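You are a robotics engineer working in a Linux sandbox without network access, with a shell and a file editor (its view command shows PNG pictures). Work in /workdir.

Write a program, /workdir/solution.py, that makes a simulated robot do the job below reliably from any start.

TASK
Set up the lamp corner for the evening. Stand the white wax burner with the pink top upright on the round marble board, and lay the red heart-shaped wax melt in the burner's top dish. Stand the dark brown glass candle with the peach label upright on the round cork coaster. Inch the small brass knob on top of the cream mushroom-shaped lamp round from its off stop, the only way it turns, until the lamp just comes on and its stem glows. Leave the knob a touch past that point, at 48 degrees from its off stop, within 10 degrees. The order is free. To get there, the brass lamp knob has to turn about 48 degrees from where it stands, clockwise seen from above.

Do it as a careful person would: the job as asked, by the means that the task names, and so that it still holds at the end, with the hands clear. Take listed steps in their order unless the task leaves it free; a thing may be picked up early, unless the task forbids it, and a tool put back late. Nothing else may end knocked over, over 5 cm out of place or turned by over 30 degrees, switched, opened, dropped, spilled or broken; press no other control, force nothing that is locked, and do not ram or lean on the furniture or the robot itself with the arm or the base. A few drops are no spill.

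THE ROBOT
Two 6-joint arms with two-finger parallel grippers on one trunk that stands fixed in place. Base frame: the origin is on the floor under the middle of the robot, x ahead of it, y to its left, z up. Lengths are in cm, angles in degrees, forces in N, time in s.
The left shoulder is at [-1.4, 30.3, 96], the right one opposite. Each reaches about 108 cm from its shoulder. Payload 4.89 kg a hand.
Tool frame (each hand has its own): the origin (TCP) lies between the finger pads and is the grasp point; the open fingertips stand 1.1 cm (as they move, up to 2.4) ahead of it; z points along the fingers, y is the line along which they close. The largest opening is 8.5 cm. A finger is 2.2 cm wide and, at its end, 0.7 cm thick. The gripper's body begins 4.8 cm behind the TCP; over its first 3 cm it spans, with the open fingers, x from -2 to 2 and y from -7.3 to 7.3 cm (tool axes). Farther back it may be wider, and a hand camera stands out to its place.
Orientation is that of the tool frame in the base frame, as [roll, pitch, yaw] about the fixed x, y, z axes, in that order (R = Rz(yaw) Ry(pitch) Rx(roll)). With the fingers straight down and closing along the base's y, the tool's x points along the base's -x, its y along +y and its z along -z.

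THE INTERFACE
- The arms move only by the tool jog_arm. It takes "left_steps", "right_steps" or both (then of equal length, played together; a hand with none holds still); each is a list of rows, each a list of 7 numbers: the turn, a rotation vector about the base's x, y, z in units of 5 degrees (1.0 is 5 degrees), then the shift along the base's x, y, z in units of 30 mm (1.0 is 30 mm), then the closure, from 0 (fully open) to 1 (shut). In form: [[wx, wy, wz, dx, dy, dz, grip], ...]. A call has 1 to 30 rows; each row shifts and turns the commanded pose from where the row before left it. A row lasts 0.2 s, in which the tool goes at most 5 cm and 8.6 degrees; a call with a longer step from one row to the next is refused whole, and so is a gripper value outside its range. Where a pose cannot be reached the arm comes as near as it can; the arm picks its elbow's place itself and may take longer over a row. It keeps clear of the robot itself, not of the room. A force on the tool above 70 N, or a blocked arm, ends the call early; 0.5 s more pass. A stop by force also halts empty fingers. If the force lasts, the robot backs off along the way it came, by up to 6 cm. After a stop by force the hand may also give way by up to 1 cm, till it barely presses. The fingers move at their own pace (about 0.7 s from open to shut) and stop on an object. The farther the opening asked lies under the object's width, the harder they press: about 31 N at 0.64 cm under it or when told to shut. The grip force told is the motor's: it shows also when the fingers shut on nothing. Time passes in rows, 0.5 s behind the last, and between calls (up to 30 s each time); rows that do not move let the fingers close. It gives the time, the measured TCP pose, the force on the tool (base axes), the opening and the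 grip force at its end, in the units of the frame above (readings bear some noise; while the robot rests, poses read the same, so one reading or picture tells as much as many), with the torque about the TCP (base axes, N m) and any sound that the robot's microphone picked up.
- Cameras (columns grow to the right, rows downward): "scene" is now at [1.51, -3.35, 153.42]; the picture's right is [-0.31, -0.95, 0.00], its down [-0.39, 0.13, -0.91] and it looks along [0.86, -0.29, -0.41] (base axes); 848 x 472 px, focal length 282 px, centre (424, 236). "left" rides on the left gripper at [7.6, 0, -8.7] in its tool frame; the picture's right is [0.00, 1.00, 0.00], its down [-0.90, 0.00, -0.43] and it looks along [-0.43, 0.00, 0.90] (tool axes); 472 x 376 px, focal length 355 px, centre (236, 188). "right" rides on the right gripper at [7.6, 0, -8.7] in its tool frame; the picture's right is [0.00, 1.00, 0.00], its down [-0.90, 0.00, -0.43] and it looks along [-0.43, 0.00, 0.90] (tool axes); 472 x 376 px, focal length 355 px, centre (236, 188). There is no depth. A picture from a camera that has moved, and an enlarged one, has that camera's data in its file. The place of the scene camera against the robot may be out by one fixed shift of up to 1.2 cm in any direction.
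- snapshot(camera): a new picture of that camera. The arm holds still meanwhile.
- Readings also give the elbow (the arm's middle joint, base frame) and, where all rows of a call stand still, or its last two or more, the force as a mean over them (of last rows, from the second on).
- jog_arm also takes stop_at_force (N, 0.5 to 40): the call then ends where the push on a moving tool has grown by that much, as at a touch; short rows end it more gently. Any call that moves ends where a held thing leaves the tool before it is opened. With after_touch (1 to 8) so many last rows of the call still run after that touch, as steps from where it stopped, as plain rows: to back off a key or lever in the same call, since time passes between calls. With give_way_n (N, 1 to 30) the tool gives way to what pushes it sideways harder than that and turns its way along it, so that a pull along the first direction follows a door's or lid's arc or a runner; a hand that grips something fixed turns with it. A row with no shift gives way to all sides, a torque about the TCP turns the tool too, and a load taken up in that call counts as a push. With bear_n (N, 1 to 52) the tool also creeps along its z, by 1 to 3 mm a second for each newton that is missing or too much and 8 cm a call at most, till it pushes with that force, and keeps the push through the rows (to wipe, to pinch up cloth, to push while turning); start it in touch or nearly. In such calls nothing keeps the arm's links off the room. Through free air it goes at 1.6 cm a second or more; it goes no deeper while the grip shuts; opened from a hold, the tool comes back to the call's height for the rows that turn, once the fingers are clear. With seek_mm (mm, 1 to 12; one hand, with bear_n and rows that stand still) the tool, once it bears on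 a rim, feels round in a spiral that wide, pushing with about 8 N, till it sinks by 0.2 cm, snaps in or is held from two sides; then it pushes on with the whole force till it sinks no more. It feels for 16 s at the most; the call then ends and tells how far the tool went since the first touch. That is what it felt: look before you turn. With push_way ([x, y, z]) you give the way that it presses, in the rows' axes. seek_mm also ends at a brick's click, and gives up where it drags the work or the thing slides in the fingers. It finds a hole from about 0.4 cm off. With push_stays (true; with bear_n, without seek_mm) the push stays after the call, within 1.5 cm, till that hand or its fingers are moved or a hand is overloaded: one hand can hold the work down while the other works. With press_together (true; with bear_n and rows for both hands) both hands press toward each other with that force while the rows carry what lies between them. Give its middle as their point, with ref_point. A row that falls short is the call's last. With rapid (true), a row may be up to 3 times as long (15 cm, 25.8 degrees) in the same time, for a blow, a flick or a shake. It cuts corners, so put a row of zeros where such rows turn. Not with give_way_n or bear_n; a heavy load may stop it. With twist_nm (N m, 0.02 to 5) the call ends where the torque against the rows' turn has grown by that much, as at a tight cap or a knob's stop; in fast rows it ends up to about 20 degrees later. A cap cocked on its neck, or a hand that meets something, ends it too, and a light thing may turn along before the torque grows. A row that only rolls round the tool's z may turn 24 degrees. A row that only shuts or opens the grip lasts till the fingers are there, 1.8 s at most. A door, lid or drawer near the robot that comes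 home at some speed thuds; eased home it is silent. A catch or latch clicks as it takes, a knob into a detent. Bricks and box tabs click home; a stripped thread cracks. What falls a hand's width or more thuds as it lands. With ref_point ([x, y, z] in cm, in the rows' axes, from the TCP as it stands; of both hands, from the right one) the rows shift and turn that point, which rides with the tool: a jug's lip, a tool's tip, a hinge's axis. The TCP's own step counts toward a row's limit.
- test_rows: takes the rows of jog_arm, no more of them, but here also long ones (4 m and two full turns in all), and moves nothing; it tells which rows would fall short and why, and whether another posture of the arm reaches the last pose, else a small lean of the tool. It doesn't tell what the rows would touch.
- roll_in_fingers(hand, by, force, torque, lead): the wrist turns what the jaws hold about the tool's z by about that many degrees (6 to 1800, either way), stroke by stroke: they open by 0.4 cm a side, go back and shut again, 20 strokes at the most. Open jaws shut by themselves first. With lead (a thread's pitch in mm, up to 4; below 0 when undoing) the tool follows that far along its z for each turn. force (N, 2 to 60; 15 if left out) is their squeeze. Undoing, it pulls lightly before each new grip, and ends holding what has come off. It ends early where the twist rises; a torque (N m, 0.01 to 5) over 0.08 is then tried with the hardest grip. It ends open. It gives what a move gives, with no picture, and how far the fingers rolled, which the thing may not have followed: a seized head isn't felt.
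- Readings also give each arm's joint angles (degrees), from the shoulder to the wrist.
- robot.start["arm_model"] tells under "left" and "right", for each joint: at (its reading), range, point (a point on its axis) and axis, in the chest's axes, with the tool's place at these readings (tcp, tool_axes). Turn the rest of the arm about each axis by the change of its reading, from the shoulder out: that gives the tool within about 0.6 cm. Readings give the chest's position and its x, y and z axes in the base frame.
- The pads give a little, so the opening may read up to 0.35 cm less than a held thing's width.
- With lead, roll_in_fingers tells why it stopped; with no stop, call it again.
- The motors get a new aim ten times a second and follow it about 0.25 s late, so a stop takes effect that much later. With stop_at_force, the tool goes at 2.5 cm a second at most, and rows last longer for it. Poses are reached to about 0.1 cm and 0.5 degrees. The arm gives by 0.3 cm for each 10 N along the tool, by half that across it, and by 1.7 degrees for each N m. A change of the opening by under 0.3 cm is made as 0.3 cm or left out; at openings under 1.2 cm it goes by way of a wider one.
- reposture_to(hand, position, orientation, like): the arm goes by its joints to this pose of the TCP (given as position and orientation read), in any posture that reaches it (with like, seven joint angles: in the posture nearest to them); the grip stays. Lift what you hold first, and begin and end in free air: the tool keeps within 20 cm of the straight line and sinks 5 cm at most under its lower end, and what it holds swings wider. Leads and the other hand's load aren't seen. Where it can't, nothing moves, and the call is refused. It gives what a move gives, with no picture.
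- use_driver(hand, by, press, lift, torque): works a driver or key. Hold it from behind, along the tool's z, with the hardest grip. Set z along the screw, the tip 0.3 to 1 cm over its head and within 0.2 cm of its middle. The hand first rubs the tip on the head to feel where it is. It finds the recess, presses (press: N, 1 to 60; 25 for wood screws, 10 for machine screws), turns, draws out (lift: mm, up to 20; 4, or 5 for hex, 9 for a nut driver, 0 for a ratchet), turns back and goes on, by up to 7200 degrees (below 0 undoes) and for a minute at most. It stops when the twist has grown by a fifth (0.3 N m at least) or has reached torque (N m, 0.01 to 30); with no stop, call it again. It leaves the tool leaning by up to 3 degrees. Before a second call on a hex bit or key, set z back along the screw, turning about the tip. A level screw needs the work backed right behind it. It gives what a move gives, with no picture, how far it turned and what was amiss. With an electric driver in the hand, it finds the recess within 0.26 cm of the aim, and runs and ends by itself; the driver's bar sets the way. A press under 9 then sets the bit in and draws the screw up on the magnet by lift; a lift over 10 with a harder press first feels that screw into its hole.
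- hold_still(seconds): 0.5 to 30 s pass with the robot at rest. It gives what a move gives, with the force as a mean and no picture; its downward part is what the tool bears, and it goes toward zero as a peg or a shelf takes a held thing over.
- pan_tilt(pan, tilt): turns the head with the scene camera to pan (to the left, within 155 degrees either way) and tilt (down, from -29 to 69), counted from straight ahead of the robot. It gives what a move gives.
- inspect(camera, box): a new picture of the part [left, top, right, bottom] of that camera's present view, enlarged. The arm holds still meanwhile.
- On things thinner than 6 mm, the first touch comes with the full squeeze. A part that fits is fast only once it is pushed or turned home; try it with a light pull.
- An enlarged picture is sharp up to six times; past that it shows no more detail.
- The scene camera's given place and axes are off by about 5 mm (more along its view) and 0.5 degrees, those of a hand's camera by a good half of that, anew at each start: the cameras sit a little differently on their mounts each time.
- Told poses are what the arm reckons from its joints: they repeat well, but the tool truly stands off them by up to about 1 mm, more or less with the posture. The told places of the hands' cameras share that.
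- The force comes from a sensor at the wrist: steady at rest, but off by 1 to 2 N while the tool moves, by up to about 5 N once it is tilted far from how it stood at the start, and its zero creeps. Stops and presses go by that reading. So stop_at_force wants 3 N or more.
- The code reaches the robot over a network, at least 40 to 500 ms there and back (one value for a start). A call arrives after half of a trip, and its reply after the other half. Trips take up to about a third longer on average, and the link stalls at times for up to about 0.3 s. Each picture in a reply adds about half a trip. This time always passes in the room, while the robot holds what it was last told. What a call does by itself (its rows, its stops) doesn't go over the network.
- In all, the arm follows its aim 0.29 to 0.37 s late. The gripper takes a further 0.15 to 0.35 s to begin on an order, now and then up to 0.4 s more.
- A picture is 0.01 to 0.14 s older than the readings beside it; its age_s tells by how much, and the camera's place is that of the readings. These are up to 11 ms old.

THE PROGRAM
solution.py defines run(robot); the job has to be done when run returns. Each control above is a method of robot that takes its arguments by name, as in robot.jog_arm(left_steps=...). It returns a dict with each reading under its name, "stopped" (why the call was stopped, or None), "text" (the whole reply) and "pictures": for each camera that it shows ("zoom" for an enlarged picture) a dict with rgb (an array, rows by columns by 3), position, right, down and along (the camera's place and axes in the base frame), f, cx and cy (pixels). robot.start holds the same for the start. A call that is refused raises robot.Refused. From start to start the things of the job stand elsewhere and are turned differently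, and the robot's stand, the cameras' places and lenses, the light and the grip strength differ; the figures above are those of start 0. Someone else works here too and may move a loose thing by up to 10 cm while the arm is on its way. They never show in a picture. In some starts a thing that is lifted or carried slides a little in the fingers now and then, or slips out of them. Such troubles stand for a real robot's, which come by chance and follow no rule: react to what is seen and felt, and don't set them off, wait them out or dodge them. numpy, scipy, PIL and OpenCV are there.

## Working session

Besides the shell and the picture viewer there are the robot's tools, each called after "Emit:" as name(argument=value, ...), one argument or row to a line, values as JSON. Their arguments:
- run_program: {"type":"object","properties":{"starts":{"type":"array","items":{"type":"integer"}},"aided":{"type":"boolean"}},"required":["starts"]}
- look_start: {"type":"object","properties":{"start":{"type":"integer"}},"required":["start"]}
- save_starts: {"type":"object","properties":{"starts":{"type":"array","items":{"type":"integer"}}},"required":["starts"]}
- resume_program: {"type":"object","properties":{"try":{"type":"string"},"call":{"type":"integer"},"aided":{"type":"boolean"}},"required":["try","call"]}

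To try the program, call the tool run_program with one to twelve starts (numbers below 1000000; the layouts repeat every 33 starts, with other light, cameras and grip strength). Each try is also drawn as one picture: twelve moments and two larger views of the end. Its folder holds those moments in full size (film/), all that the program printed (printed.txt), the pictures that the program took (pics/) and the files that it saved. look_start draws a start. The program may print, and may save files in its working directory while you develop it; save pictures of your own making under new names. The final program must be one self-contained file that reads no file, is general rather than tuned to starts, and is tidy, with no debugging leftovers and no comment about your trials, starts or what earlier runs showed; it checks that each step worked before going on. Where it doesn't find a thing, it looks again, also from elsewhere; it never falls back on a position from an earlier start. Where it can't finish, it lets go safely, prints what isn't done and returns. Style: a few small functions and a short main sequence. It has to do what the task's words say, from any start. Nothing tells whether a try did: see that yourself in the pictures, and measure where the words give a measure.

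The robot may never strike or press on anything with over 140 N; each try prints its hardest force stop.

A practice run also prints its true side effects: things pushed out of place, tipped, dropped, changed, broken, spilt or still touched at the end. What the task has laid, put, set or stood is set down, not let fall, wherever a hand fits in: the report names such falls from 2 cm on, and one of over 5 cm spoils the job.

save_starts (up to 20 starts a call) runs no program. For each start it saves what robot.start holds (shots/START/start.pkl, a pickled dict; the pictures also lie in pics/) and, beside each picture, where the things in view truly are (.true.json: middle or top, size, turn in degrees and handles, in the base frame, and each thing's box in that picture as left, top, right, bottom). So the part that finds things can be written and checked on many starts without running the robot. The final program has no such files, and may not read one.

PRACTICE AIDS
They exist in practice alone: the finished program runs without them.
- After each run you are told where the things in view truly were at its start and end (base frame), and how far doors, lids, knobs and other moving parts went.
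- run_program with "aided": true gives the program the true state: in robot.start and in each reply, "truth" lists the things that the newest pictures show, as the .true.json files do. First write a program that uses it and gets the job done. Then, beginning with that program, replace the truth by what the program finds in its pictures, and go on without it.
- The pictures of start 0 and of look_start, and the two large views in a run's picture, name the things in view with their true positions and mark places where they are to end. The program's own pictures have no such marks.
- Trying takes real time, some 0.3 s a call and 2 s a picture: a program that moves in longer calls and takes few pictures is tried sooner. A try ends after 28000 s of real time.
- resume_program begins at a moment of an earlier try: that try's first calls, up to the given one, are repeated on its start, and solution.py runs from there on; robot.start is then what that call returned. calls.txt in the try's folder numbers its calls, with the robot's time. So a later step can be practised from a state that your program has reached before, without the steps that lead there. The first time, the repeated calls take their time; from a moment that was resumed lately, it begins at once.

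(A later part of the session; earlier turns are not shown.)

Emit:
run_program(
  starts=[522160,969146,638289,959546,877741,536522,521575,582131,957606,668164,238342,232667],
)

```text
start 522160: the program ran to its end; ended at 362 s after 188 calls; force stops 0; side effects: none; picture: runs/013_start522160/film.png
truly, at the start (base frame, cm): wax burner middle [83.1, -19.1, 96.3], turned -34.0 degrees; marble board top [73.2, -42.5, 92.6], turned -180.0 degrees; wax melt middle [66.2, -16.4, 91.6], turned 50.0 degrees; wax burner dish top [83.1, -19.1, 99.4], turned -34.0 degrees; jar candle middle [77.3, 8.5, 94.6], turned 56.0 degrees; cork coaster middle [80.7, -3.8, 91.3], turned 14.0 degrees
truly, at the end (base frame, cm): wax burner middle [69.0, -38.2, 97.9], turned -65.0 degrees; marble board top [73.2, -42.5, 92.6], turned -180.0 degrees; wax melt middle [69.2, -38.5, 101.6], turned 31.0 degrees; wax burner dish top [69.0, -38.2, 101.0], turned -65.0 degrees; jar candle middle [80.8, -3.9, 95.2], turned 49.0 degrees; cork coaster middle [80.7, -3.8, 91.3], turned 14.0 degrees; brass lamp knob middle [99.3, -42.2, 122.2], turned to 48.5 degrees (shut 0.0, open 90.0)
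truly, parts that move: brass lamp knob turns from 0 (shut) to 90 (open) degrees: 0 at the start, 0 to 48.5 on the way, 48.5 at the end; speaker play button slides from 0 (shut) to 3 (open) mm: -0 at the start, -0 to -0 on the way, -0 at the end; volume up button slides from 0 (shut) to 3 (open) mm: -0 at the start, -0 to -0 on the way, -0 at the end; pod lid turns from 0 (shut) to 95 (open) degrees: -0 at the start, -0 to -0 on the way, -0 at the end; top baking drawer slides from 0 (shut) to 390 (open) mm: 0 at the start, 0 to 0 on the way, 0 at the end; volume down button slides from 0 (shut) to 3 (open) mm: -0 at the start, -0 to -0 on the way, -0 at the end; left socket switch turns from -10 (shut) to 10 (open) degrees: 10 at the start, 10 to 10 on the way, 10 at the end
The lamp corner is set up.

start 969146: the program ran to its end; ended at 375 s after 205 calls; force stops 0; side effects: none; picture: runs/013_start969146/film.png
truly, at the start (base frame, cm): wax burner middle [73.1, -10.4, 96.3], turned 23.0 degrees; marble board top [73.2, -42.5, 92.6], turned -180.0 degrees; wax melt middle [66.3, -19.2, 91.6], turned -82.0 degrees; wax burner dish top [73.1, -10.4, 99.4], turned 23.0 degrees; jar candle middle [60.2, -10.9, 94.6], turned 77.0 degrees; cork coaster middle [86.6, -8.1, 91.3], turned 157.0 degrees; brass lamp knob middle [99.3, -42.2, 122.2], turned to 0.0 degrees (shut 0.0, open 90.0)
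truly, at the end (base frame, cm): wax burner middle [69.5, -38.1, 97.9], turned 3.0 degrees; marble board top [73.2, -42.5, 92.6], turned -180.0 degrees; wax melt middle [69.2, -38.3, 101.6], turned -68.0 degrees; wax burner dish top [69.5, -38.1, 101.0], turned 3.0 degrees; jar candle middle [86.7, -8.0, 95.2], turned 75.0 degrees; cork coaster middle [86.6, -8.1, 91.3], turned 156.0 degrees; brass lamp knob middle [99.3, -42.2, 122.2], turned to 46.6 degrees (shut 0.0, open 90.0)
truly, parts that move: brass lamp knob turns from 0 (shut) to 90 (open) degrees: 0 at the start, 0 to 46.6 on the way, 46.6 at the end; speaker play button slides from 0 (shut) to 3 (open) mm: -0 at the start, -0 to -0 on the way, -0 at the end; volume down button slides from 0 (shut) to 3 (open) mm: -0 at the start, -0 to -0 on the way, -0 at the end; volume up button slides from 0 (shut) to 3 (open) mm: -0 at the start, -0 to -0 on the way, -0 at the end
Trying again: the candle has been moved
The lamp corner is set up.

start 638289: the program ran to its end; ended at 394 s after 189 calls; force stops 0; side effects: none; picture: runs/013_start638289/film.png
truly, at the start (base frame, cm): wax burner middle [86.9, -3.6, 96.3], turned -5.0 degrees; marble board top [73.2, -37.5, 92.6], turned -180.0 degrees; wax melt middle [74.7, -1.7, 91.6], turned 93.0 degrees; wax burner dish top [86.9, -3.6, 99.4], turned -5.0 degrees; jar candle middle [79.0, -14.1, 94.6], turned 171.0 degrees; cork coaster middle [68.4, 9.3, 91.3], turned -137.0 degrees
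truly, at the end (base frame, cm): wax burner middle [69.4, -33.3, 97.9], turned -36.0 degrees; marble board top [73.2, -37.5, 92.6], turned 180.0 degrees; wax melt middle [69.4, -33.4, 101.6], turned 78.0 degrees; wax burner dish top [69.4, -33.3, 101.0], turned -36.0 degrees; jar candle middle [68.5, 9.4, 95.2], turned -170.0 degrees; cork coaster middle [68.4, 9.3, 91.3], turned -137.0 degrees; brass lamp knob middle [99.3, -37.2, 122.2], turned to 48.0 degrees (shut 0.0, open 90.0)
truly, parts that move: brass lamp knob turns from 0 (shut) to 90 (open) degrees: 0 at the start, 0 to 48.1 on the way, 48 at the end; speaker play button slides from 0 (shut) to 3 (open) mm: -0 at the start, -0 to -0 on the way, -0 at the end; volume down button slides from 0 (shut) to 3 (open) mm: -0 at the start, -0 to -0 on the way, -0 at the end; volume up button slides from 0 (shut) to 3 (open) mm: -0 at the start, -0 to -0 on the way, -0 at the end
The lamp corner is set up.

start 959546: the program ran to its end; ended at 353 s after 192 calls; force stops 0; side effects: none; picture: runs/013_start959546/film.png
truly, at the start (base frame, cm): wax burner middle [78.8, -16.4, 96.3], turned 145.0 degrees; marble board top [73.2, -42.5, 92.6], turned 180.0 degrees; wax melt middle [61.5, -1.2, 91.6], turned -149.0 degrees; wax burner dish top [78.8, -16.4, 99.4], turned 145.0 degrees; jar candle middle [64.2, -13.7, 94.6], turned -53.0 degrees; cork coaster middle [70.3, 9.9, 91.3], turned -112.0 degrees
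truly, at the end (base frame, cm): wax burner middle [69.5, -38.0, 97.9], turned 129.0 degrees; marble board top [73.2, -42.5, 92.6], turned 180.0 degrees; wax melt middle [69.7, -37.8, 101.6], turned 164.0 degrees; wax burner dish top [69.5, -38.0, 101.0], turned 129.0 degrees; jar candle middle [70.4, 9.9, 95.2], turned -40.0 degrees; cork coaster middle [70.3, 9.9, 91.3], turned -112.0 degrees; brass lamp knob middle [99.3, -42.2, 122.2], turned to 46.3 degrees (shut 0.0, open 90.0)
truly, parts that move: brass lamp knob turns from 0 (shut) to 90 (open) degrees: 0 at the start, 0 to 47.2 on the way, 46.3 at the end; speaker play button slides from 0 (shut) to 3 (open) mm: -0 at the start, -0 to -0 on the way, -0 at the end; volume up button slides from 0 (shut) to 3 (open) mm: -0 at the start, -0 to -0 on the way, -0 at the end; pod lid turns from 0 (shut) to 95 (open) degrees: -0 at the start, -0 to -0 on the way, -0 at the end; top baking drawer slides from 0 (shut) to 390 (open) mm: 0 at the start, 0 to 0 on the way, 0 at the end; volume down button slides from 0 (shut) to 3 (open) mm: -0 at the start, -0 to -0 on the way, -0 at the end; left socket switch turns from -10 (shut) to 10 (open) degrees: 10 at the start, 10 to 10 on the way, 10 at the end
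The lamp corner is set up.

start 877741: the program ran to its end; ended at 413 s after 198 calls; force stops 0; side effects: none; picture: runs/013_start877741/film.png
truly, at the start (base frame, cm): wax burner middle [77.7, -21.3, 96.3], turned -71.0 degrees; marble board top [73.2, -42.5, 92.6], turned 180.0 degrees; wax melt middle [64.6, 0.1, 91.6], turned 114.0 degrees; wax burner dish top [77.7, -21.3, 99.4], turned -71.0 degrees; jar candle middle [59.2, 8.3, 94.6], turned 103.0 degrees; cork coaster middle [62.7, -14.8, 91.3], turned 119.0 degrees; brass lamp knob middle [99.3, -42.2, 122.2], turned to 0.0 degrees (shut 0.0, open 90.0)
truly, at the end (base frame, cm): wax burner middle [69.1, -38.2, 97.9], turned -85.0 degrees; marble board top [73.2, -42.5, 92.6], turned 180.0 degrees; wax melt middle [69.3, -38.2, 101.6], turned 22.0 degrees; wax burner dish top [69.1, -38.2, 101.0], turned -85.0 degrees; jar candle middle [62.8, -14.8, 95.2], turned 85.0 degrees; cork coaster middle [62.7, -14.8, 91.3], turned 119.0 degrees; brass lamp knob middle [99.3, -42.2, 122.2], turned to 50.1 degrees (shut 0.0, open 90.0)
truly, parts that move: brass lamp knob turns from 0 (shut) to 90 (open) degrees: 0 at the start, 0 to 50.1 on the way, 50.1 at the end; speaker play button slides from 0 (shut) to 3 (open) mm: -0 at the start, -0 to -0 on the way, -0 at the end; volume up button slides from 0 (shut) to 3 (open) mm: -0 at the start, -0 to -0 on the way, -0 at the end; volume down button slides from 0 (shut) to 3 (open) mm: -0 at the start, -0 to -0 on the way, -0 at the end; left socket switch turns from -10 (shut) to 10 (open) degrees: 10 at the start, 10 to 10 on the way, 10 at the end
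The lamp corner is set up.

start 536522: the program ran to its end; ended at 388 s after 196 calls; force stops 0; side effects: none; picture: runs/013_start536522/film.png
truly, at the start (base frame, cm): wax burner middle [78.2, -14.5, 96.3], turned -116.0 degrees; marble board top [78.2, -42.5, 92.6], turned 180.0 degrees; wax melt middle [63.5, -11.5, 91.6], turned 92.0 degrees; wax burner dish top [78.2, -14.5, 99.4], turned -116.0 degrees; jar candle middle [70.3, 8.2, 94.6], turned -94.0 degrees; cork coaster middle [86.4, 4.7, 91.3], turned -133.0 degrees; brass lamp knob middle [104.3, -42.2, 122.2], turned to 0.0 degrees (shut 0.0, open 90.0)
truly, at the end (base frame, cm): wax burner middle [74.5, -37.9, 97.9], turned -133.0 degrees; marble board top [78.2, -42.5, 92.6], turned 180.0 degrees; wax melt middle [74.6, -37.8, 101.6], turned 82.0 degrees; wax burner dish top [74.5, -37.9, 101.0], turned -133.0 degrees; jar candle middle [86.5, 4.6, 95.2], turned -87.0 degrees; cork coaster middle [86.4, 4.7, 91.3], turned -133.0 degrees; brass lamp knob middle [104.3, -42.2, 122.2], turned to 48.1 degrees (shut 0.0, open 90.0)
truly, parts that move: brass lamp knob turns from 0 (shut) to 90 (open) degrees: 0 at the start, 0 to 49.5 on the way, 48.1 at the end; speaker play button slides from 0 (shut) to 3 (open) mm: -0 at the start, -0 to -0 on the way, -0 at the end; volume down button slides from 0 (shut) to 3 (open) mm: -0 at the start, -0 to -0 on the way, -0 at the end; volume up button slides from 0 (shut) to 3 (open) mm: -0 at the start, -0 to -0 on the way, -0 at the end; pod lid turns from 0 (shut) to 95 (open) degrees: -0 at the start, -0 to -0 on the way, -0 at the end; top baking drawer slides from 0 (shut) to 390 (open) mm: 0 at the start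, 0 to 0 on the way, 0 at the end
The lamp corner is set up.

start 521575: the program ran to its end; ended at 400 s after 228 calls; force stops 0; side effects: none; picture: runs/013_start521575/film.png
truly, at the start (base frame, cm): wax burner middle [75.1, -18.6, 96.3], turned 22.0 degrees; marble board top [73.2, -47.5, 92.6], turned -180.0 degrees; wax melt middle [65.5, -27.0, 91.6], turned -153.0 degrees; wax burner dish top [75.1, -18.6, 99.4], turned 22.0 degrees; jar candle middle [64.6, -7.5, 94.6], turned 74.0 degrees; cork coaster middle [87.9, -16.0, 91.3], turned 162.0 degrees; brass lamp knob middle [99.3, -47.2, 122.2], turned to 0.0 degrees (shut 0.0, open 90.0)
truly, at the end (base frame, cm): wax burner middle [69.3, -42.9, 97.9], turned -1.0 degrees; marble board top [73.2, -47.5, 92.6], turned -180.0 degrees; wax melt middle [69.2, -42.7, 101.6], turned -169.0 degrees; wax burner dish top [69.3, -42.9, 101.0], turned -1.0 degrees; jar candle middle [87.9, -15.9, 95.2], turned 59.0 degrees; cork coaster middle [87.9, -16.0, 91.3], turned 162.0 degrees; brass lamp knob middle [99.3, -47.2, 122.2], turned to 47.5 degrees (shut 0.0, open 90.0)
truly, parts that move: brass lamp knob turns from 0 (shut) to 90 (open) degrees: 0 at the start, 0 to 47.5 on the way, 47.5 at the end; speaker play button slides from 0 (shut) to 3 (open) mm: -0 at the start, -0 to -0 on the way, -0 at the end; volume up button slides from 0 (shut) to 3 (open) mm: -0 at the start, -0 to -0 on the way, -0 at the end
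Trying again: the burner slipped out of the fingers
Trying again: the candle slipped out of the fingers
The lamp corner is set up.

start 582131: the program ran to its end; ended at 399 s after 189 calls; force stops 0; side effects: none; picture: runs/013_start582131/film.png
truly, at the start (base frame, cm): wax burner middle [79.1, -14.9, 96.3], turned -30.0 degrees; marble board top [73.2, -37.5, 92.6], turned -180.0 degrees; wax melt middle [65.7, -14.6, 91.6], turned 35.0 degrees; wax burner dish top [79.1, -14.9, 99.4], turned -30.0 degrees; jar candle middle [59.5, 7.1, 94.6], turned 105.0 degrees; cork coaster middle [77.0, 7.0, 91.3], turned -65.0 degrees; brass lamp knob middle [99.3, -37.2, 122.2], turned to 0.0 degrees (shut 0.0, open 90.0)
truly, at the end (base frame, cm): wax burner middle [69.5, -33.1, 97.9], turned -42.0 degrees; marble board top [73.2, -37.5, 92.6], turned -180.0 degrees; wax melt middle [69.7, -33.3, 101.6], turned 34.0 degrees; wax burner dish top [69.5, -33.1, 101.0], turned -42.0 degrees; jar candle middle [77.1, 6.9, 95.2], turned 112.0 degrees; cork coaster middle [77.0, 7.0, 91.3], turned -66.0 degrees; brass lamp knob middle [99.3, -37.2, 122.2], turned to 47.5 degrees (shut 0.0, open 90.0)
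truly, parts that move: brass lamp knob turns from 0 (shut) to 90 (open) degrees: 0 at the start, 0 to 47.5 on the way, 47.5 at the end; speaker play button slides from 0 (shut) to 3 (open) mm: -0 at the start, -0 to -0 on the way, -0 at the end; volume down button slides from 0 (shut) to 3 (open) mm: -0 at the start, -0 to -0 on the way, -0 at the end; pod lid turns from 0 (shut) to 95 (open) degrees: -0 at the start, -0 to -0 on the way, -0 at the end; volume up button slides from 0 (shut) to 3 (open) mm: -0 at the start, -0 to -0 on the way, -0 at the end
The lamp corner is set up.

start 957606: the program ran to its end; ended at 327 s after 190 calls; force stops 0; side effects: none; picture: runs/013_start957606/film.png
truly, at the start (base frame, cm): wax burner middle [87.1, -17.6, 96.3], turned -146.0 degrees; marble board top [73.2, -42.5, 92.6], turned 180.0 degrees; wax melt middle [69.2, -24.6, 91.6], turned -160.0 degrees; wax burner dish top [87.1, -17.6, 99.4], turned -146.0 degrees; jar candle middle [61.3, 4.3, 94.6], turned -50.0 degrees; cork coaster middle [88.0, -0.4, 91.3], turned -75.0 degrees; brass lamp knob middle [99.3, -42.2, 122.2], turned to 0.0 degrees (shut 0.0, open 90.0)
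truly, at the end (base frame, cm): wax burner middle [69.5, -38.3, 97.9], turned -157.0 degrees; marble board top [73.2, -42.5, 92.6], turned 180.0 degrees; wax melt middle [69.2, -38.0, 101.6], turned -112.0 degrees; wax burner dish top [69.5, -38.3, 101.0], turned -157.0 degrees; jar candle middle [88.1, -0.4, 95.2], turned -63.0 degrees; cork coaster middle [88.0, -0.4, 91.3], turned -75.0 degrees; brass lamp knob middle [99.3, -42.2, 122.2], turned to 47.8 degrees (shut 0.0, open 90.0)
truly, parts that move: brass lamp knob turns from 0 (shut) to 90 (open) degrees: 0 at the start, 0 to 47.8 on the way, 47.8 at the end; speaker play button slides from 0 (shut) to 3 (open) mm: -0 at the start, -0 to -0 on the way, -0 at the end; volume up button slides from 0 (shut) to 3 (open) mm: -0 at the start, -0 to -0 on the way, -0 at the end; pod lid turns from 0 (shut) to 95 (open) degrees: -0 at the start, -0 to -0 on the way, -0 at the end; volume down button slides from 0 (shut) to 3 (open) mm: -0 at the start, -0 to -0 on the way, -0 at the end; left socket switch turns from -10 (shut) to 10 (open) degrees: 10 at the start, 10 to 10 on the way, 10 at the end
The lamp corner is set up.

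start 668164: the program ran to its end; ended at 395 s after 205 calls; force stops 0; side effects: none; picture: runs/013_start668164/film.png
truly, at the start (base frame, cm): wax burner middle [90.8, -3.7, 96.3], turned 22.0 degrees; marble board top [78.2, -42.5, 92.6], turned -180.0 degrees; wax melt middle [65.7, -15.8, 91.6], turned -90.0 degrees; wax burner dish top [90.8, -3.7, 99.4], turned 22.0 degrees; jar candle middle [66.5, 10.9, 94.6], turned 38.0 degrees; cork coaster middle [76.4, -3.4, 91.3], turned 7.0 degrees; brass lamp knob middle [104.3, -42.2, 122.2], turned to 0.0 degrees (shut 0.0, open 90.0)
truly, at the end (base frame, cm): wax burner middle [74.9, -37.4, 97.9], turned 7.0 degrees; marble board top [78.2, -42.5, 92.6], turned -180.0 degrees; wax melt middle [74.7, -37.3, 101.6], turned -94.0 degrees; wax burner dish top [74.9, -37.4, 101.0], turned 7.0 degrees; jar candle middle [76.5, -3.3, 95.2], turned 33.0 degrees; cork coaster middle [76.4, -3.4, 91.3], turned 7.0 degrees; brass lamp knob middle [104.3, -42.2, 122.2], turned to 47.5 degrees (shut 0.0, open 90.0)
truly, parts that move: brass lamp knob turns from 0 (shut) to 90 (open) degrees: 0 at the start, 0 to 47.8 on the way, 47.5 at the end; speaker play button slides from 0 (shut) to 3 (open) mm: -0 at the start, -0 to -0 on the way, -0 at the end; volume down button slides from 0 (shut) to 3 (open) mm: -0 at the start, -0 to -0 on the way, -0 at the end; volume up button slides from 0 (shut) to 3 (open) mm: -0 at the start, -0 to -0 on the way, -0 at the end; pod lid turns from 0 (shut) to 95 (open) degrees: -0 at the start, -0 to -0 on the way, -0 at the end; top baking drawer slides from 0 (shut) to 390 (open) mm: 0 at the start, 0 to 0 on the way, 0 at the end
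Trying again: the candle has been moved
The lamp corner is set up.

start 238342: the program ran to its end; ended at 357 s after 205 calls; force stops 0; side effects: none; picture: runs/013_start238342/film.png
truly, at the start (base frame, cm): wax burner middle [61.4, -15.4, 96.3], turned 174.0 degrees; marble board top [73.2, -37.5, 92.6], turned -180.0 degrees; wax melt middle [84.1, -16.8, 91.6], turned -98.0 degrees; wax burner dish top [61.4, -15.4, 99.4], turned 174.0 degrees; jar candle middle [69.8, 14.1, 94.6], turned -20.0 degrees; cork coaster middle [64.0, 0.0, 91.3], turned 30.0 degrees; brass lamp knob middle [99.3, -37.2, 122.2], turned to 0.0 degrees (shut 0.0, open 90.0)
truly, at the end (base frame, cm): wax burner middle [69.3, -33.1, 97.9], turned 155.0 degrees; marble board top [73.2, -37.5, 92.6], turned -180.0 degrees; wax melt middle [69.1, -33.1, 101.6], turned -94.0 degrees; wax burner dish top [69.3, -33.1, 101.0], turned 155.0 degrees; jar candle middle [64.2, 0.1, 95.2], turned -32.0 degrees; cork coaster middle [64.0, 0.0, 91.3], turned 30.0 degrees; brass lamp knob middle [99.3, -37.2, 122.2], turned to 49.3 degrees (shut 0.0, open 90.0)
truly, parts that move: brass lamp knob turns from 0 (shut) to 90 (open) degrees: 0 at the start, 0 to 49.3 on the way, 49.3 at the end; speaker play button slides from 0 (shut) to 3 (open) mm: -0 at the start, -0 to -0 on the way, -0 at the end; volume down button slides from 0 (shut) to 3 (open) mm: -0 at the start, -0 to -0 on the way, -0 at the end; pod lid turns from 0 (shut) to 95 (open) degrees: -0 at the start, -0 to -0 on the way, -0 at the end; top baking drawer slides from 0 (shut) to 390 (open) mm: 0 at the start, 0 to 0 on the way, 0 at the end; volume up button slides from 0 (shut)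 to 3 (open) mm: -0 at the start, -0 to -0 on the way, -0 at the end
Trying again: the candle has been moved
The lamp corner is set up.

start 232667: the program ran to its end; ended at 331 s after 186 calls; force stops 0; side effects: none; picture: runs/013_start232667/film.png
truly, at the start (base frame, cm): wax burner middle [75.9, -20.2, 96.3], turned 41.0 degrees; marble board top [73.2, -47.5, 92.6], turned -180.0 degrees; wax melt middle [58.2, -24.9, 91.6], turned -70.0 degrees; wax burner dish top [75.9, -20.2, 99.4], turned 41.0 degrees; jar candle middle [62.5, -2.0, 94.6], turned -50.0 degrees; cork coaster middle [61.7, -16.0, 91.3], turned -180.0 degrees; brass lamp knob middle [99.3, -47.2, 122.2], turned to 0.0 degrees (shut 0.0, open 90.0)
truly, at the end (base frame, cm): wax burner middle [69.4, -42.9, 97.9], turned 27.0 degrees; marble board top [73.2, -47.5, 92.6], turned -180.0 degrees; wax melt middle [69.2, -42.8, 101.6], turned -104.0 degrees; wax burner dish top [69.4, -42.9, 101.0], turned 27.0 degrees; jar candle middle [61.7, -15.9, 95.2], turned -59.0 degrees; cork coaster middle [61.7, -16.0, 91.3], turned -180.0 degrees; brass lamp knob middle [99.3, -47.2, 122.2], turned to 48.3 degrees (shut 0.0, open 90.0)
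truly, parts that move: brass lamp knob turns from 0 (shut) to 90 (open) degrees: 0 at the start, 0 to 48.3 on the way, 48.3 at the end; speaker play button slides from 0 (shut) to 3 (open) mm: -0 at the start, -0 to -0 on the way, -0 at the end; volume up button slides from 0 (shut) to 3 (open) mm: -0 at the start, -0 to -0 on the way, -0 at the end
The lamp corner is set up.
```

```bash
cd /workdir/runs && for s in 521575 969146 668164 238342; do echo "=== $s"; cat 013_start$s/log.txt | cut -c1-200 | grep -n -B3 -A4 "Trying" | grep -v "^--" | grep -v survey | head -40; done
```

```text
=== 521575
9-  [23] feel_down left -0.05 F [-0.2  0.3 -0.2]
10-  [24] shut 0.56 41.9 F [1.6 0.1 0.5]
11-  [25] STOPPED stopped in row 6 (right hand): the held thing left the tool; the commanded pose is now the measured one
12:Trying again: the burner slipped out of the fingers
14-  [35] glance right board [ 73.2 -47.3  91. ] F [-0.1 -0.2 -0.7] 
15-  [37] glance right burner [ 74.3  -15.55  91.  ] F [-0.2  0.2  0. ] 
16-  [37] PLAN burner right Grip(tilt=0, side=1) 21 -1
46-  [109] glance right candle [64.7  -7.35 91.  ] F [-0.5 -0.1  0.2] 
47-  [110] feel_down left 0.02 F [-0.1  0.5 -0.2]
48-  [111] shut 6.32 42.4 F [ 0.  -0.5 -0.5]
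49:Trying again: the candle slipped out of the fingers
51-  [125] glance right coaster [ 87.85 -15.8   91.  ] F [ 0.1  0.  -0.5] 
52-  [127] glance right candle [70.75 -9.35 91.  ] F [ 0.4  0.4 -0.4] 
53-  [127] PLAN candle right Grip(tilt=10, side=0) 27 18
=== 969146
34-  [86] PLAN candle right Grip(tilt=10, side=0) 30 23
35-  [88] glance right candle [ 60.25 -10.9   91.  ] F [-0.6  0.1  1.9] 
36-  [90] glance right candle [ 62.4 -17.4  91. ] F [-0.4 -0.6  2.6] 
37:Trying again: the candle has been moved
39-  [100] glance right coaster [86.6  -8.05 91.  ] F [-0.6 -0.3  1.9] 
40-  [102] glance right candle [ 62.45 -17.5   91.  ] F [0.1 0.3 0.5] 
41-  [102] PLAN candle right Grip(tilt=10, side=0) 23 23
=== 668164
34-  [87] PLAN candle right Grip(tilt=0, side=0) 41 29
35-  [90] glance right candle [66.55 10.9  91.  ] F [ 0.1 -0.1  0.7] 
36-  [92] glance right candle [73.55  7.8  91.  ] F [ 0.2 -0.2  0.9] 
37:Trying again: the candle has been moved
39-  [102] glance right coaster [76.45 -3.35 91.  ] F [-0.1 -0.4  0.9] 
40-  [105] glance left candle [73.45  7.7  91.  ] F [ 0.2 -0.3 -0.5] 
41-  [105] PLAN candle right Grip(tilt=5, side=0) 36 29
=== 238342
34-  [87] PLAN candle left Grip(tilt=0, side=0) -24 -36
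35-  [89] glance left candle [70.   13.95 91.  ] F [-0.2 -0.7  0. ] 
36-  [91] glance left candle [62.7  14.95 91.  ] F [ 0.4 -0.7  0.5] 
37:Trying again: the candle has been moved
39-  [101] glance right coaster [64.1   0.05 91.  ] F [-0.7  0.   0.2] 
40-  [104] glance left candle [62.65 14.9  91.  ] F [ 0.2 -1.  -0.2] 
41-  [104] PLAN candle right Grip(tilt=0, side=0) 45 36
```

Emit:
run_program(
  starts=[902286,586544,547441,714093,696903,890486,234315,134790,515908,361056,186323,131050],
)

```text
start 902286: the program ran to its end; ended at 384 s after 216 calls; force stops 0; side effects: none; picture: runs/014_start902286/film.png
truly, at the start (base frame, cm): wax burner middle [73.8, -19.4, 96.3], turned 86.0 degrees; marble board top [73.2, -42.5, 92.6], turned -180.0 degrees; wax melt middle [59.0, -22.4, 91.6], turned -69.0 degrees; wax burner dish top [73.8, -19.4, 99.4], turned 86.0 degrees; jar candle middle [64.3, -14.8, 94.6], turned 93.0 degrees; cork coaster middle [96.3, 8.8, 91.3], turned -1.0 degrees; brass lamp knob middle [99.3, -42.2, 122.2], turned to 0.0 degrees (shut 0.0, open 90.0)
truly, at the end (base frame, cm): wax burner middle [69.6, -38.1, 97.9], turned 75.0 degrees; marble board top [73.2, -42.5, 92.6], turned -180.0 degrees; wax melt middle [69.9, -38.0, 101.6], turned -86.0 degrees; wax burner dish top [69.6, -38.1, 101.0], turned 75.0 degrees; jar candle middle [96.3, 8.9, 95.2], turned 118.0 degrees; cork coaster middle [96.3, 8.8, 91.3], turned -1.0 degrees; brass lamp knob middle [99.3, -42.2, 122.2], turned to 45.1 degrees (shut 0.0, open 90.0)
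truly, parts that move: brass lamp knob turns from 0 (shut) to 90 (open) degrees: 0 at the start, 0 to 45.1 on the way, 45.1 at the end; speaker play button slides from 0 (shut) to 3 (open) mm: -0 at the start, -0 to -0 on the way, -0 at the end; volume up button slides from 0 (shut) to 3 (open) mm: -0 at the start, -0 to -0 on the way, -0 at the end; pod lid turns from 0 (shut) to 95 (open) degrees: -0 at the start, -0 to -0 on the way, -0 at the end; left socket switch turns from -10 (shut) to 10 (open) degrees: 10 at the start, 10 to 10 on the way, 10 at the end
Trying again: the burner slipped out of the fingers
The lamp corner is set up.

start 586544: the program ran to its end; ended at 370 s after 189 calls; force stops 0; side effects: none; picture: runs/014_start586544/film.png
truly, at the start (base frame, cm): wax burner middle [73.1, -10.4, 96.3], turned 23.0 degrees; marble board top [73.2, -42.5, 92.6], turned 180.0 degrees; wax melt middle [66.3, -19.3, 91.6], turned -82.0 degrees; wax burner dish top [73.1, -10.4, 99.4], turned 23.0 degrees; jar candle middle [60.2, -10.9, 94.6], turned 77.0 degrees; cork coaster middle [86.6, -8.1, 91.3], turned 156.0 degrees; brass lamp knob middle [99.3, -42.2, 122.2], turned to 0.0 degrees (shut 0.0, open 90.0)
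truly, at the end (base frame, cm): wax burner middle [69.3, -38.4, 97.9], turned 3.0 degrees; marble board top [73.2, -42.5, 92.6], turned 180.0 degrees; wax melt middle [69.2, -38.5, 101.6], turned -68.0 degrees; wax burner dish top [69.3, -38.4, 101.0], turned 3.0 degrees; jar candle middle [86.8, -8.1, 95.2], turned 70.0 degrees; cork coaster middle [86.6, -8.1, 91.3], turned 156.0 degrees; brass lamp knob middle [99.3, -42.2, 122.2], turned to 47.2 degrees (shut 0.0, open 90.0)
truly, parts that move: brass lamp knob turns from 0 (shut) to 90 (open) degrees: 0 at the start, 0 to 47.2 on the way, 47.2 at the end; speaker play button slides from 0 (shut) to 3 (open) mm: -0 at the start, -0 to -0 on the way, -0 at the end; volume up button slides from 0 (shut) to 3 (open) mm: -0 at the start, -0 to -0 on the way, -0 at the end; left socket switch turns from -10 (shut) to 10 (open) degrees: 10 at the start, 10 to 10 on the way, 10 at the end
The lamp corner is set up.

start 547441: the program ran to its end; ended at 409 s after 190 calls; force stops 0; side effects: none; picture: runs/014_start547441/film.png
truly, at the start (base frame, cm): wax burner middle [97.0, 0.4, 96.3], turned 167.0 degrees; marble board top [78.2, -37.5, 92.6], turned 180.0 degrees; wax melt middle [87.9, -17.9, 91.6], turned 75.0 degrees; wax burner dish top [97.0, 0.4, 99.4], turned 167.0 degrees; jar candle middle [71.8, 14.3, 94.6], turned -21.0 degrees; cork coaster middle [80.7, -5.9, 91.3], turned 141.0 degrees; brass lamp knob middle [104.3, -37.2, 122.2], turned to 0.0 degrees (shut 0.0, open 90.0)
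truly, at the end (base frame, cm): wax burner middle [74.3, -33.3, 97.9], turned 135.0 degrees; marble board top [78.2, -37.5, 92.6], turned 180.0 degrees; wax melt middle [74.5, -33.4, 101.6], turned 80.0 degrees; wax burner dish top [74.3, -33.3, 101.0], turned 135.0 degrees; jar candle middle [80.7, -5.8, 95.2], turned -36.0 degrees; cork coaster middle [80.7, -5.9, 91.3], turned 141.0 degrees; brass lamp knob middle [104.3, -37.2, 122.2], turned to 45.8 degrees (shut 0.0, open 90.0)
truly, parts that move: brass lamp knob turns from 0 (shut) to 90 (open) degrees: 0 at the start, 0 to 45.8 on the way, 45.8 at the end; speaker play button slides from 0 (shut) to 3 (open) mm: -0 at the start, -0 to -0 on the way, -0 at the end; volume down button slides from 0 (shut) to 3 (open) mm: -0 at the start, -0 to -0 on the way, -0 at the end; pod lid turns from 0 (shut) to 95 (open) degrees: -0 at the start, -0 to -0 on the way, -0 at the end; long coffee button slides from 0 (shut) to 3 (open) mm: -0 at the start, -0 to -0 on the way, -0 at the end; volume up button slides from 0 (shut) to 3 (open) mm: -0 at the start, -0 to -0 on the way, -0 at the end; top baking drawer slides from 0 (shut) to 390 (open) mm: 0 at the start, 0 to 0 on the way, 0 at the end
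The lamp corner is set up.

start 714093: the program ran to its end; ended at 336 s after 191 calls; force stops 0; side effects: none; picture: runs/014_start714093/film.png
truly, at the start (base frame, cm): wax burner middle [87.7, -17.0, 96.3], turned 59.0 degrees; marble board top [73.2, -42.5, 92.6], turned 180.0 degrees; wax melt middle [66.9, -22.7, 91.6], turned -172.0 degrees; wax burner dish top [87.7, -17.0, 99.4], turned 59.0 degrees; jar candle middle [62.6, 7.0, 94.6], turned 102.0 degrees; cork coaster middle [87.4, 4.9, 91.3], turned 27.0 degrees; brass lamp knob middle [99.3, -42.2, 122.2], turned to 0.0 degrees (shut 0.0, open 90.0)
truly, at the end (base frame, cm): wax burner middle [69.4, -38.3, 97.9], turned 46.0 degrees; marble board top [73.2, -42.5, 92.6], turned 180.0 degrees; wax melt middle [69.4, -38.4, 101.6], turned -171.0 degrees; wax burner dish top [69.4, -38.3, 101.0], turned 46.0 degrees; jar candle middle [87.4, 4.8, 95.2], turned 110.0 degrees; cork coaster middle [87.4, 4.9, 91.3], turned 27.0 degrees; brass lamp knob middle [99.3, -42.2, 122.2], turned to 48.9 degrees (shut 0.0, open 90.0)
truly, parts that move: brass lamp knob turns from 0 (shut) to 90 (open) degrees: 0 at the start, 0 to 48.9 on the way, 48.9 at the end; speaker play button slides from 0 (shut) to 3 (open) mm: -0 at the start, -0 to -0 on the way, -0 at the end; volume up button slides from 0 (shut) to 3 (open) mm: -0 at the start, -0 to -0 on the way, -0 at the end; pod lid turns from 0 (shut) to 95 (open) degrees: -0 at the start, -0 to -0 on the way, -0 at the end; left socket switch turns from -10 (shut) to 10 (open) degrees: 10 at the start, 10 to 10 on the way, 10 at the end
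The lamp corner is set up.

start 696903: the program ran to its end; ended at 350 s after 202 calls; force stops 0; side effects: none; picture: runs/014_start696903/film.png
truly, at the start (base frame, cm): wax burner middle [74.7, -11.8, 96.3], turned -157.0 degrees; marble board top [78.2, -42.5, 92.6], turned -180.0 degrees; wax melt middle [74.2, -2.0, 91.6], turned -22.0 degrees; wax burner dish top [74.7, -11.8, 99.4], turned -157.0 degrees; jar candle middle [65.1, 3.8, 94.6], turned 17.0 degrees; cork coaster middle [97.2, 4.2, 91.3], turned -39.0 degrees
truly, at the end (base frame, cm): wax burner middle [74.1, -38.1, 97.9], turned -177.0 degrees; marble board top [78.2, -42.5, 92.6], turned -180.0 degrees; wax melt middle [73.8, -38.4, 101.6], turned -35.0 degrees; wax burner dish top [74.1, -38.1, 101.0], turned -177.0 degrees; jar candle middle [97.5, 4.1, 95.2], turned 28.0 degrees; cork coaster middle [97.2, 4.2, 91.3], turned -39.0 degrees; brass lamp knob middle [104.3, -42.2, 122.2], turned to 50.6 degrees (shut 0.0, open 90.0)
truly, parts that move: brass lamp knob turns from 0 (shut) to 90 (open) degrees: 0 at the start, 0 to 50.6 on the way, 50.6 at the end; speaker play button slides from 0 (shut) to 3 (open) mm: -0 at the start, -0 to -0 on the way, -0 at the end; volume down button slides from 0 (shut) to 3 (open) mm: -0 at the start, -0 to -0 on the way, -0 at the end; volume up button slides from 0 (shut) to 3 (open) mm: -0 at the start, -0 to -0 on the way, -0 at the end; pod lid turns from 0 (shut) to 95 (open) degrees: -0 at the start, -0 to -0 on the way, -0 at the end
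The lamp corner is set up.

start 890486: the program ran to its end; ended at 348 s after 190 calls; force stops 0; side effects: none; picture: runs/014_start890486/film.png
truly, at the start (base frame, cm): wax burner middle [82.1, -12.5, 96.3], turned 49.0 degrees; marble board top [73.2, -37.5, 92.6], turned 180.0 degrees; wax melt middle [70.2, -4.5, 91.6], turned -178.0 degrees; wax burner dish top [82.1, -12.5, 99.4], turned 49.0 degrees; jar candle middle [62.0, 5.3, 94.6], turned -146.0 degrees; cork coaster middle [79.1, 14.8, 91.3], turned 128.0 degrees; brass lamp knob middle [99.3, -37.2, 122.2], turned to 0.0 degrees (shut 0.0, open 90.0)
truly, at the end (base frame, cm): wax burner middle [69.2, -33.4, 97.9], turned 37.0 degrees; marble board top [73.2, -37.5, 92.6], turned 180.0 degrees; wax melt middle [70.2, -33.2, 101.6], turned 125.0 degrees; wax burner dish top [69.2, -33.4, 101.0], turned 37.0 degrees; jar candle middle [79.3, 14.7, 95.2], turned -119.0 degrees; cork coaster middle [79.1, 14.8, 91.3], turned 128.0 degrees; brass lamp knob middle [99.3, -37.2, 122.2], turned to 46.4 degrees (shut 0.0, open 90.0)
truly, parts that move: brass lamp knob turns from 0 (shut) to 90 (open) degrees: 0 at the start, 0 to 46.4 on the way, 46.4 at the end; speaker play button slides from 0 (shut) to 3 (open) mm: -0 at the start, -0 to -0 on the way, -0 at the end; volume down button slides from 0 (shut) to 3 (open) mm: -0 at the start, -0 to -0 on the way, -0 at the end; pod lid turns from 0 (shut) to 95 (open) degrees: -0 at the start, -0 to -0 on the way, -0 at the end; top baking drawer slides from 0 (shut) to 390 (open) mm: 0 at the start, 0 to 0 on the way, 0 at the end; volume up button slides from 0 (shut) to 3 (open) mm: -0 at the start, -0 to -0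 on the way, -0 at the end
The lamp corner is set up.

start 234315: the program ran to its end; ended at 393 s after 187 calls; force stops 0; side effects: none; picture: runs/014_start234315/film.png
truly, at the start (base frame, cm): wax burner middle [89.1, -21.7, 96.3], turned 146.0 degrees; marble board top [73.2, -47.5, 92.6], turned -180.0 degrees; wax melt middle [63.5, -14.9, 91.6], turned 113.0 degrees; wax burner dish top [89.1, -21.7, 99.4], turned 146.0 degrees; jar candle middle [79.9, 1.8, 94.6], turned 143.0 degrees; cork coaster middle [96.9, -3.7, 91.3], turned 18.0 degrees; brass lamp knob middle [99.3, -47.2, 122.2], turned to 0.0 degrees (shut 0.0, open 90.0)
truly, at the end (base frame, cm): wax burner middle [70.1, -43.4, 97.9], turned 147.0 degrees; marble board top [73.2, -47.5, 92.6], turned -180.0 degrees; wax melt middle [70.1, -43.4, 101.6], turned 87.0 degrees; wax burner dish top [70.1, -43.4, 101.0], turned 147.0 degrees; jar candle middle [96.9, -3.8, 95.2], turned 132.0 degrees; cork coaster middle [96.9, -3.7, 91.3], turned 18.0 degrees; brass lamp knob middle [99.3, -47.2, 122.2], turned to 48.2 degrees (shut 0.0, open 90.0)
truly, parts that move: brass lamp knob turns from 0 (shut) to 90 (open) degrees: 0 at the start, 0 to 48.2 on the way, 48.2 at the end; speaker play button slides from 0 (shut) to 3 (open) mm: -0 at the start, -0 to -0 on the way, -0 at the end; volume up button slides from 0 (shut) to 3 (open) mm: -0 at the start, -0 to -0 on the way, -0 at the end; pod lid turns from 0 (shut) to 95 (open) degrees: -0 at the start, -0 to -0 on the way, -0 at the end; top baking drawer slides from 0 (shut) to 390 (open) mm: 0 at the start, 0 to 0 on the way, 0 at the end
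The lamp corner is set up.

start 134790: the program ran to its end; ended at 418 s after 195 calls; force stops 0; side effects: none; picture: runs/014_start134790/film.png
truly, at the start (base frame, cm): wax burner middle [61.2, -1.9, 96.3], turned -106.0 degrees; marble board top [73.2, -42.5, 92.6], turned 180.0 degrees; wax melt middle [61.8, -23.6, 91.6], turned -177.0 degrees; wax burner dish top [61.2, -1.9, 99.4], turned -106.0 degrees; jar candle middle [71.8, 11.6, 94.6], turned -102.0 degrees; cork coaster middle [93.0, -19.3, 91.3], turned 86.0 degrees
truly, at the end (base frame, cm): wax burner middle [69.4, -38.1, 97.9], turned -140.0 degrees; marble board top [73.2, -42.5, 92.6], turned 180.0 degrees; wax melt middle [69.5, -38.0, 101.6], turned 169.0 degrees; wax burner dish top [69.4, -38.1, 101.0], turned -140.0 degrees; jar candle middle [92.9, -19.4, 95.2], turned -142.0 degrees; cork coaster middle [93.0, -19.3, 91.3], turned 86.0 degrees; brass lamp knob middle [99.3, -42.2, 122.2], turned to 46.9 degrees (shut 0.0, open 90.0)
truly, parts that move: brass lamp knob turns from 0 (shut) to 90 (open) degrees: 0 at the start, 0 to 48 on the way, 46.9 at the end; speaker play button slides from 0 (shut) to 3 (open) mm: -0 at the start, -0 to -0 on the way, -0 at the end; volume down button slides from 0 (shut) to 3 (open) mm: -0 at the start, -0 to -0 on the way, -0 at the end; volume up button slides from 0 (shut) to 3 (open) mm: -0 at the start, -0 to -0 on the way, -0 at the end; pod lid turns from 0 (shut) to 95 (open) degrees: -0 at the start, -0 to -0 on the way, -0 at the end; top baking drawer slides from 0 (shut) to 390 (open) mm: 0 at the start, 0 to 0 on the way, 0 at the end
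The lamp corner is set up.

start 515908: the program ran to its end; ended at 327 s after 203 calls; force stops 0; side effects: none; picture: runs/014_start515908/film.png
truly, at the start (base frame, cm): wax burner middle [79.0, -8.1, 96.3], turned -17.0 degrees; marble board top [73.2, -42.5, 92.6], turned -180.0 degrees; wax melt middle [66.0, -21.8, 91.6], turned 53.0 degrees; wax burner dish top [79.0, -8.1, 99.4], turned -17.0 degrees; jar candle middle [73.0, 5.3, 94.6], turned 26.0 degrees; cork coaster middle [95.9, -4.5, 91.3], turned 10.0 degrees; brass lamp knob middle [99.3, -42.2, 122.2], turned to 0.0 degrees (shut 0.0, open 90.0)
truly, at the end (base frame, cm): wax burner middle [69.4, -38.1, 97.9], turned -33.0 degrees; marble board top [73.2, -42.5, 92.6], turned -180.0 degrees; wax melt middle [69.5, -38.3, 101.6], turned 23.0 degrees; wax burner dish top [69.4, -38.1, 101.0], turned -33.0 degrees; jar candle middle [95.9, -4.4, 95.2], turned 21.0 degrees; cork coaster middle [95.9, -4.5, 91.3], turned 10.0 degrees; brass lamp knob middle [99.3, -42.2, 122.2], turned to 45.9 degrees (shut 0.0, open 90.0)
truly, parts that move: brass lamp knob turns from 0 (shut) to 90 (open) degrees: 0 at the start, 0 to 45.9 on the way, 45.9 at the end; speaker play button slides from 0 (shut) to 3 (open) mm: -0 at the start, -0 to -0 on the way, -0 at the end; volume up button slides from 0 (shut) to 3 (open) mm: -0 at the start, -0 to -0 on the way, -0 at the end; pod lid turns from 0 (shut) to 95 (open) degrees: -0 at the start, -0 to -0 on the way, -0 at the end; left socket switch turns from -10 (shut) to 10 (open) degrees: 10 at the start, 10 to 10 on the way, 10 at the end
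Trying again: the candle is not where it was seen
The lamp corner is set up.

start 361056: the program ran to its end; ended at 325 s after 189 calls; force stops 0; side effects: none; picture: runs/014_start361056/film.png
truly, at the start (base frame, cm): wax burner middle [86.9, -3.6, 96.3], turned -5.0 degrees; marble board top [73.2, -37.5, 92.6], turned 180.0 degrees; wax melt middle [74.7, -1.7, 91.6], turned 93.0 degrees; wax burner dish top [86.9, -3.6, 99.4], turned -5.0 degrees; jar candle middle [79.0, -14.1, 94.6], turned 171.0 degrees; cork coaster middle [68.4, 9.3, 91.3], turned -137.0 degrees; brass lamp knob middle [99.3, -37.2, 122.2], turned to 0.0 degrees (shut 0.0, open 90.0)
truly, at the end (base frame, cm): wax burner middle [69.3, -33.4, 97.9], turned -38.0 degrees; marble board top [73.2, -37.5, 92.6], turned 180.0 degrees; wax melt middle [69.5, -33.4, 101.6], turned 85.0 degrees; wax burner dish top [69.3, -33.4, 101.0], turned -38.0 degrees; jar candle middle [68.5, 9.3, 95.2], turned -171.0 degrees; cork coaster middle [68.4, 9.3, 91.3], turned -137.0 degrees; brass lamp knob middle [99.3, -37.2, 122.2], turned to 47.3 degrees (shut 0.0, open 90.0)
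truly, parts that move: brass lamp knob turns from 0 (shut) to 90 (open) degrees: 0 at the start, 0 to 47.3 on the way, 47.3 at the end; speaker play button slides from 0 (shut) to 3 (open) mm: -0 at the start, -0 to -0 on the way, -0 at the end; volume down button slides from 0 (shut) to 3 (open) mm: -0 at the start, -0 to -0 on the way, -0 at the end; volume up button slides from 0 (shut) to 3 (open) mm: -0 at the start, -0 to -0 on the way, -0 at the end
The lamp corner is set up.

start 186323: the program ran to its end; ended at 329 s after 192 calls; force stops 0; side effects: none; picture: runs/014_start186323/film.png
truly, at the start (base frame, cm): wax burner middle [78.8, -16.4, 96.3], turned 145.0 degrees; marble board top [73.2, -42.5, 92.6], turned -180.0 degrees; wax melt middle [61.5, -1.2, 91.6], turned -149.0 degrees; wax burner dish top [78.8, -16.4, 99.4], turned 145.0 degrees; jar candle middle [64.2, -13.7, 94.6], turned -53.0 degrees; cork coaster middle [70.3, 9.9, 91.3], turned -112.0 degrees; brass lamp knob middle [99.3, -42.2, 122.2], turned to 0.0 degrees (shut 0.0, open 90.0)
truly, at the end (base frame, cm): wax burner middle [69.4, -38.0, 97.9], turned 130.0 degrees; marble board top [73.2, -42.5, 92.6], turned -180.0 degrees; wax melt middle [69.5, -37.9, 101.6], turned 164.0 degrees; wax burner dish top [69.4, -38.0, 101.0], turned 130.0 degrees; jar candle middle [70.4, 10.0, 95.2], turned -40.0 degrees; cork coaster middle [70.3, 9.9, 91.3], turned -112.0 degrees; brass lamp knob middle [99.3, -42.2, 122.2], turned to 47.7 degrees (shut 0.0, open 90.0)
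truly, parts that move: brass lamp knob turns from 0 (shut) to 90 (open) degrees: 0 at the start, 0 to 47.7 on the way, 47.7 at the end; speaker play button slides from 0 (shut) to 3 (open) mm: -0 at the start, -0 to -0 on the way, -0 at the end; volume up button slides from 0 (shut) to 3 (open) mm: -0 at the start, -0 to -0 on the way, -0 at the end; pod lid turns from 0 (shut) to 95 (open) degrees: -0 at the start, -0 to -0 on the way, -0 at the end; top baking drawer slides from 0 (shut) to 390 (open) mm: 0 at the start, 0 to 0 on the way, 0 at the end; left socket switch turns from -10 (shut) to 10 (open) degrees: 10 at the start, 10 to 10 on the way, 10 at the end
The lamp corner is set up.

start 131050: the program ran to its end; ended at 330 s after 190 calls; force stops 0; side effects: none; picture: runs/014_start131050/film.png
truly, at the start (base frame, cm): wax burner middle [77.7, -21.3, 96.3], turned -71.0 degrees; marble board top [73.2, -42.5, 92.6], turned 180.0 degrees; wax melt middle [64.6, 0.1, 91.6], turned 114.0 degrees; wax burner dish top [77.7, -21.3, 99.4], turned -71.0 degrees; jar candle middle [59.2, 8.3, 94.6], turned 103.0 degrees; cork coaster middle [62.7, -14.8, 91.3], turned 119.0 degrees; brass lamp knob middle [99.3, -42.2, 122.2], turned to 0.0 degrees (shut 0.0, open 90.0)
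truly, at the end (base frame, cm): wax burner middle [69.4, -38.1, 97.9], turned -82.0 degrees; marble board top [73.2, -42.5, 92.6], turned 180.0 degrees; wax melt middle [69.7, -38.2, 101.6], turned 15.0 degrees; wax burner dish top [69.4, -38.1, 101.0], turned -82.0 degrees; jar candle middle [62.9, -14.8, 95.2], turned 86.0 degrees; cork coaster middle [62.7, -14.8, 91.3], turned 119.0 degrees; brass lamp knob middle [99.3, -42.2, 122.2], turned to 47.4 degrees (shut 0.0, open 90.0)
truly, parts that move: brass lamp knob turns from 0 (shut) to 90 (open) degrees: 0 at the start, 0 to 47.4 on the way, 47.4 at the end; speaker play button slides from 0 (shut) to 3 (open) mm: -0 at the start, -0 to -0 on the way, -0 at the end; volume up button slides from 0 (shut) to 3 (open) mm: -0 at the start, -0 to -0 on the way, -0 at the end; top baking drawer slides from 0 (shut) to 390 (open) mm: 0 at the start, 0 to 0 on the way, 0 at the end; left socket switch turns from -10 (shut) to 10 (open) degrees: 10 at the start, 10 to 10 on the way, 10 at the end
The lamp corner is set up.
```

```bash
cd /workdir/runs && cat 014_start515908/log.txt | cut -c1-200 | grep -n -B4 -A6 "Trying" ; echo; grep -n -i "melt" 014_start890486/log.txt | grep -v survey | cut -c1-200; sed -n 14,32p 014_start890486/log.txt | cut -c1-140
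```

```text
32-  [84] glance right coaster [95.95 -4.35 91.  ] F [ 0.4 -0.5  0.3] 
33-  [86] glance right candle [73.1   5.35 91.  ] F [0.3 0.  0.5] 
34-  [86] PLAN candle right Grip(tilt=30, side=0) 35 23
35-  [88] glance right candle [73.2  5.4 91. ] F [1.1 0.  0.1] 
36:Trying again: the candle is not where it was seen
37-[98 158.2s] survey board[ 73.3 -42.5  91. ] pot[ 77.2 -49.7  92.6] mug[87.5 22.6 91. ] burner[ 69.6 -38.   92.6] coaster[96.2 -4.3 91. ] melt[ 69.6 -37.9 101. ] lamp[ 98.6 -41.8  91. ] candle[77.  -3.
38-  [100] glance right coaster [95.95 -4.35 91.  ] F [ 0.5 -0.3 -0.1] 
39-  [102] glance right candle [77.1  -3.75 91.  ] F [0.1 0.1 0.5] 
40-  [102] PLAN candle right Grip(tilt=25, side=0) 28 23
41-  [104] glance right candle [77.2  -3.75 91.  ] F [ 1.2  0.2 -0.2] 
42-  [106] glance right candle [77.15 -3.75 91.  ] F [ 0.7 -0.1 -0.5] 

19:  [52] glance right melt [70.3  -4.75 91.  ] F [0.2 0.2 1.1] 
20:  [52] PLAN melt right Grip(tilt=0, side=0) 30 -7
21:  [54] glance right melt [70.3  -4.75 91.  ] F [0.2 1.  1. ] 
22:  [56] glance right melt [70.4  -4.65 91.  ] F [0.5 0.3 1.1] 
27:  [68] glance right melt [ 69.35 -33.45 101.  ] F [0.1 0.3 0.3] 
30:  [77] glance right melt [ 69.35 -33.5  101.  ] F [0.4 1.  0.1] 
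63:  [172] glance right melt [ 69.35 -33.55 101.  ] F [0.4 1.1 0.5] 
[39 67.6s] survey board[ 73.1 -37.6  91. ] pot[ 76.9 -44.9  92.6] mug[88.  29.2 91. ] burner[ 69.2 -33.5  92.6] coaster[79.1 14.8 91. ] cand
  [41] glance right board [ 73.05 -37.65  91.  ] F [0.5 0.2 1.1] 
  [43] glance right burner [ 69.2  -33.45  92.6 ] F [ 0.5 -0.1  0.6] 
[48 84.4s] survey board[ 73.1 -37.6  91. ] pot[ 76.7 -44.6  92.6] mug[88.  29.2 91. ] burner[ 69.2 -33.4  92.6] coaster[79.1 14.8 91. ] cand
  [50] glance right burner [ 69.2 -33.5  92.6] F [-0.3  0.8  1.2] 
  [52] glance right melt [70.3  -4.75 91.  ] F [0.2 0.2 1.1] 
  [52] PLAN melt right Grip(tilt=0, side=0) 30 -7
  [54] glance right melt [70.3  -4.75 91.  ] F [0.2 1.  1. ] 
  [56] glance right melt [70.4  -4.65 91.  ] F [0.5 0.3 1.1] 
  [57] feel_down left 0.01 F [0.2 0.8 1.3]
  [58] shut 2.93 29.7 F [0.1 0.3 1.3]
  [61] glance right burner [ 69.2  -33.45  92.6 ] F [-0.1  1.   0.8] 
  [64] feel_down left 1.10 F [0.2 0.6 2.5]
  [68] glance right melt [ 69.35 -33.45 101.  ] F [0.1 0.3 0.3] 
[73 131.5s] survey board[ 73.1 -37.6  91. ] pot[ 76.7 -44.6  92.6] mug[88.  29.2 91. ] burner[ 69.2 -33.5  92.6] coaster[78.9 14.6 91. ] can
  [75] glance right burner [ 69.2 -33.5  92.6] F [0.4 0.6 0.8] 
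  [77] glance right melt [ 69.35 -33.5  101.  ] F [0.4 1.  0.1] 
[82 146.9s] survey board[ 73.1 -37.6  91. ] pot[ 77.  -44.9  92.6] mug[88.  29.2 91. ] burner[ 69.2 -33.5  92.6] coaster[78.9 14.6 91. ] can
  [84] glance left coaster [79.15 14.6  91.  ] F [0.1 0.4 0.2] 
```

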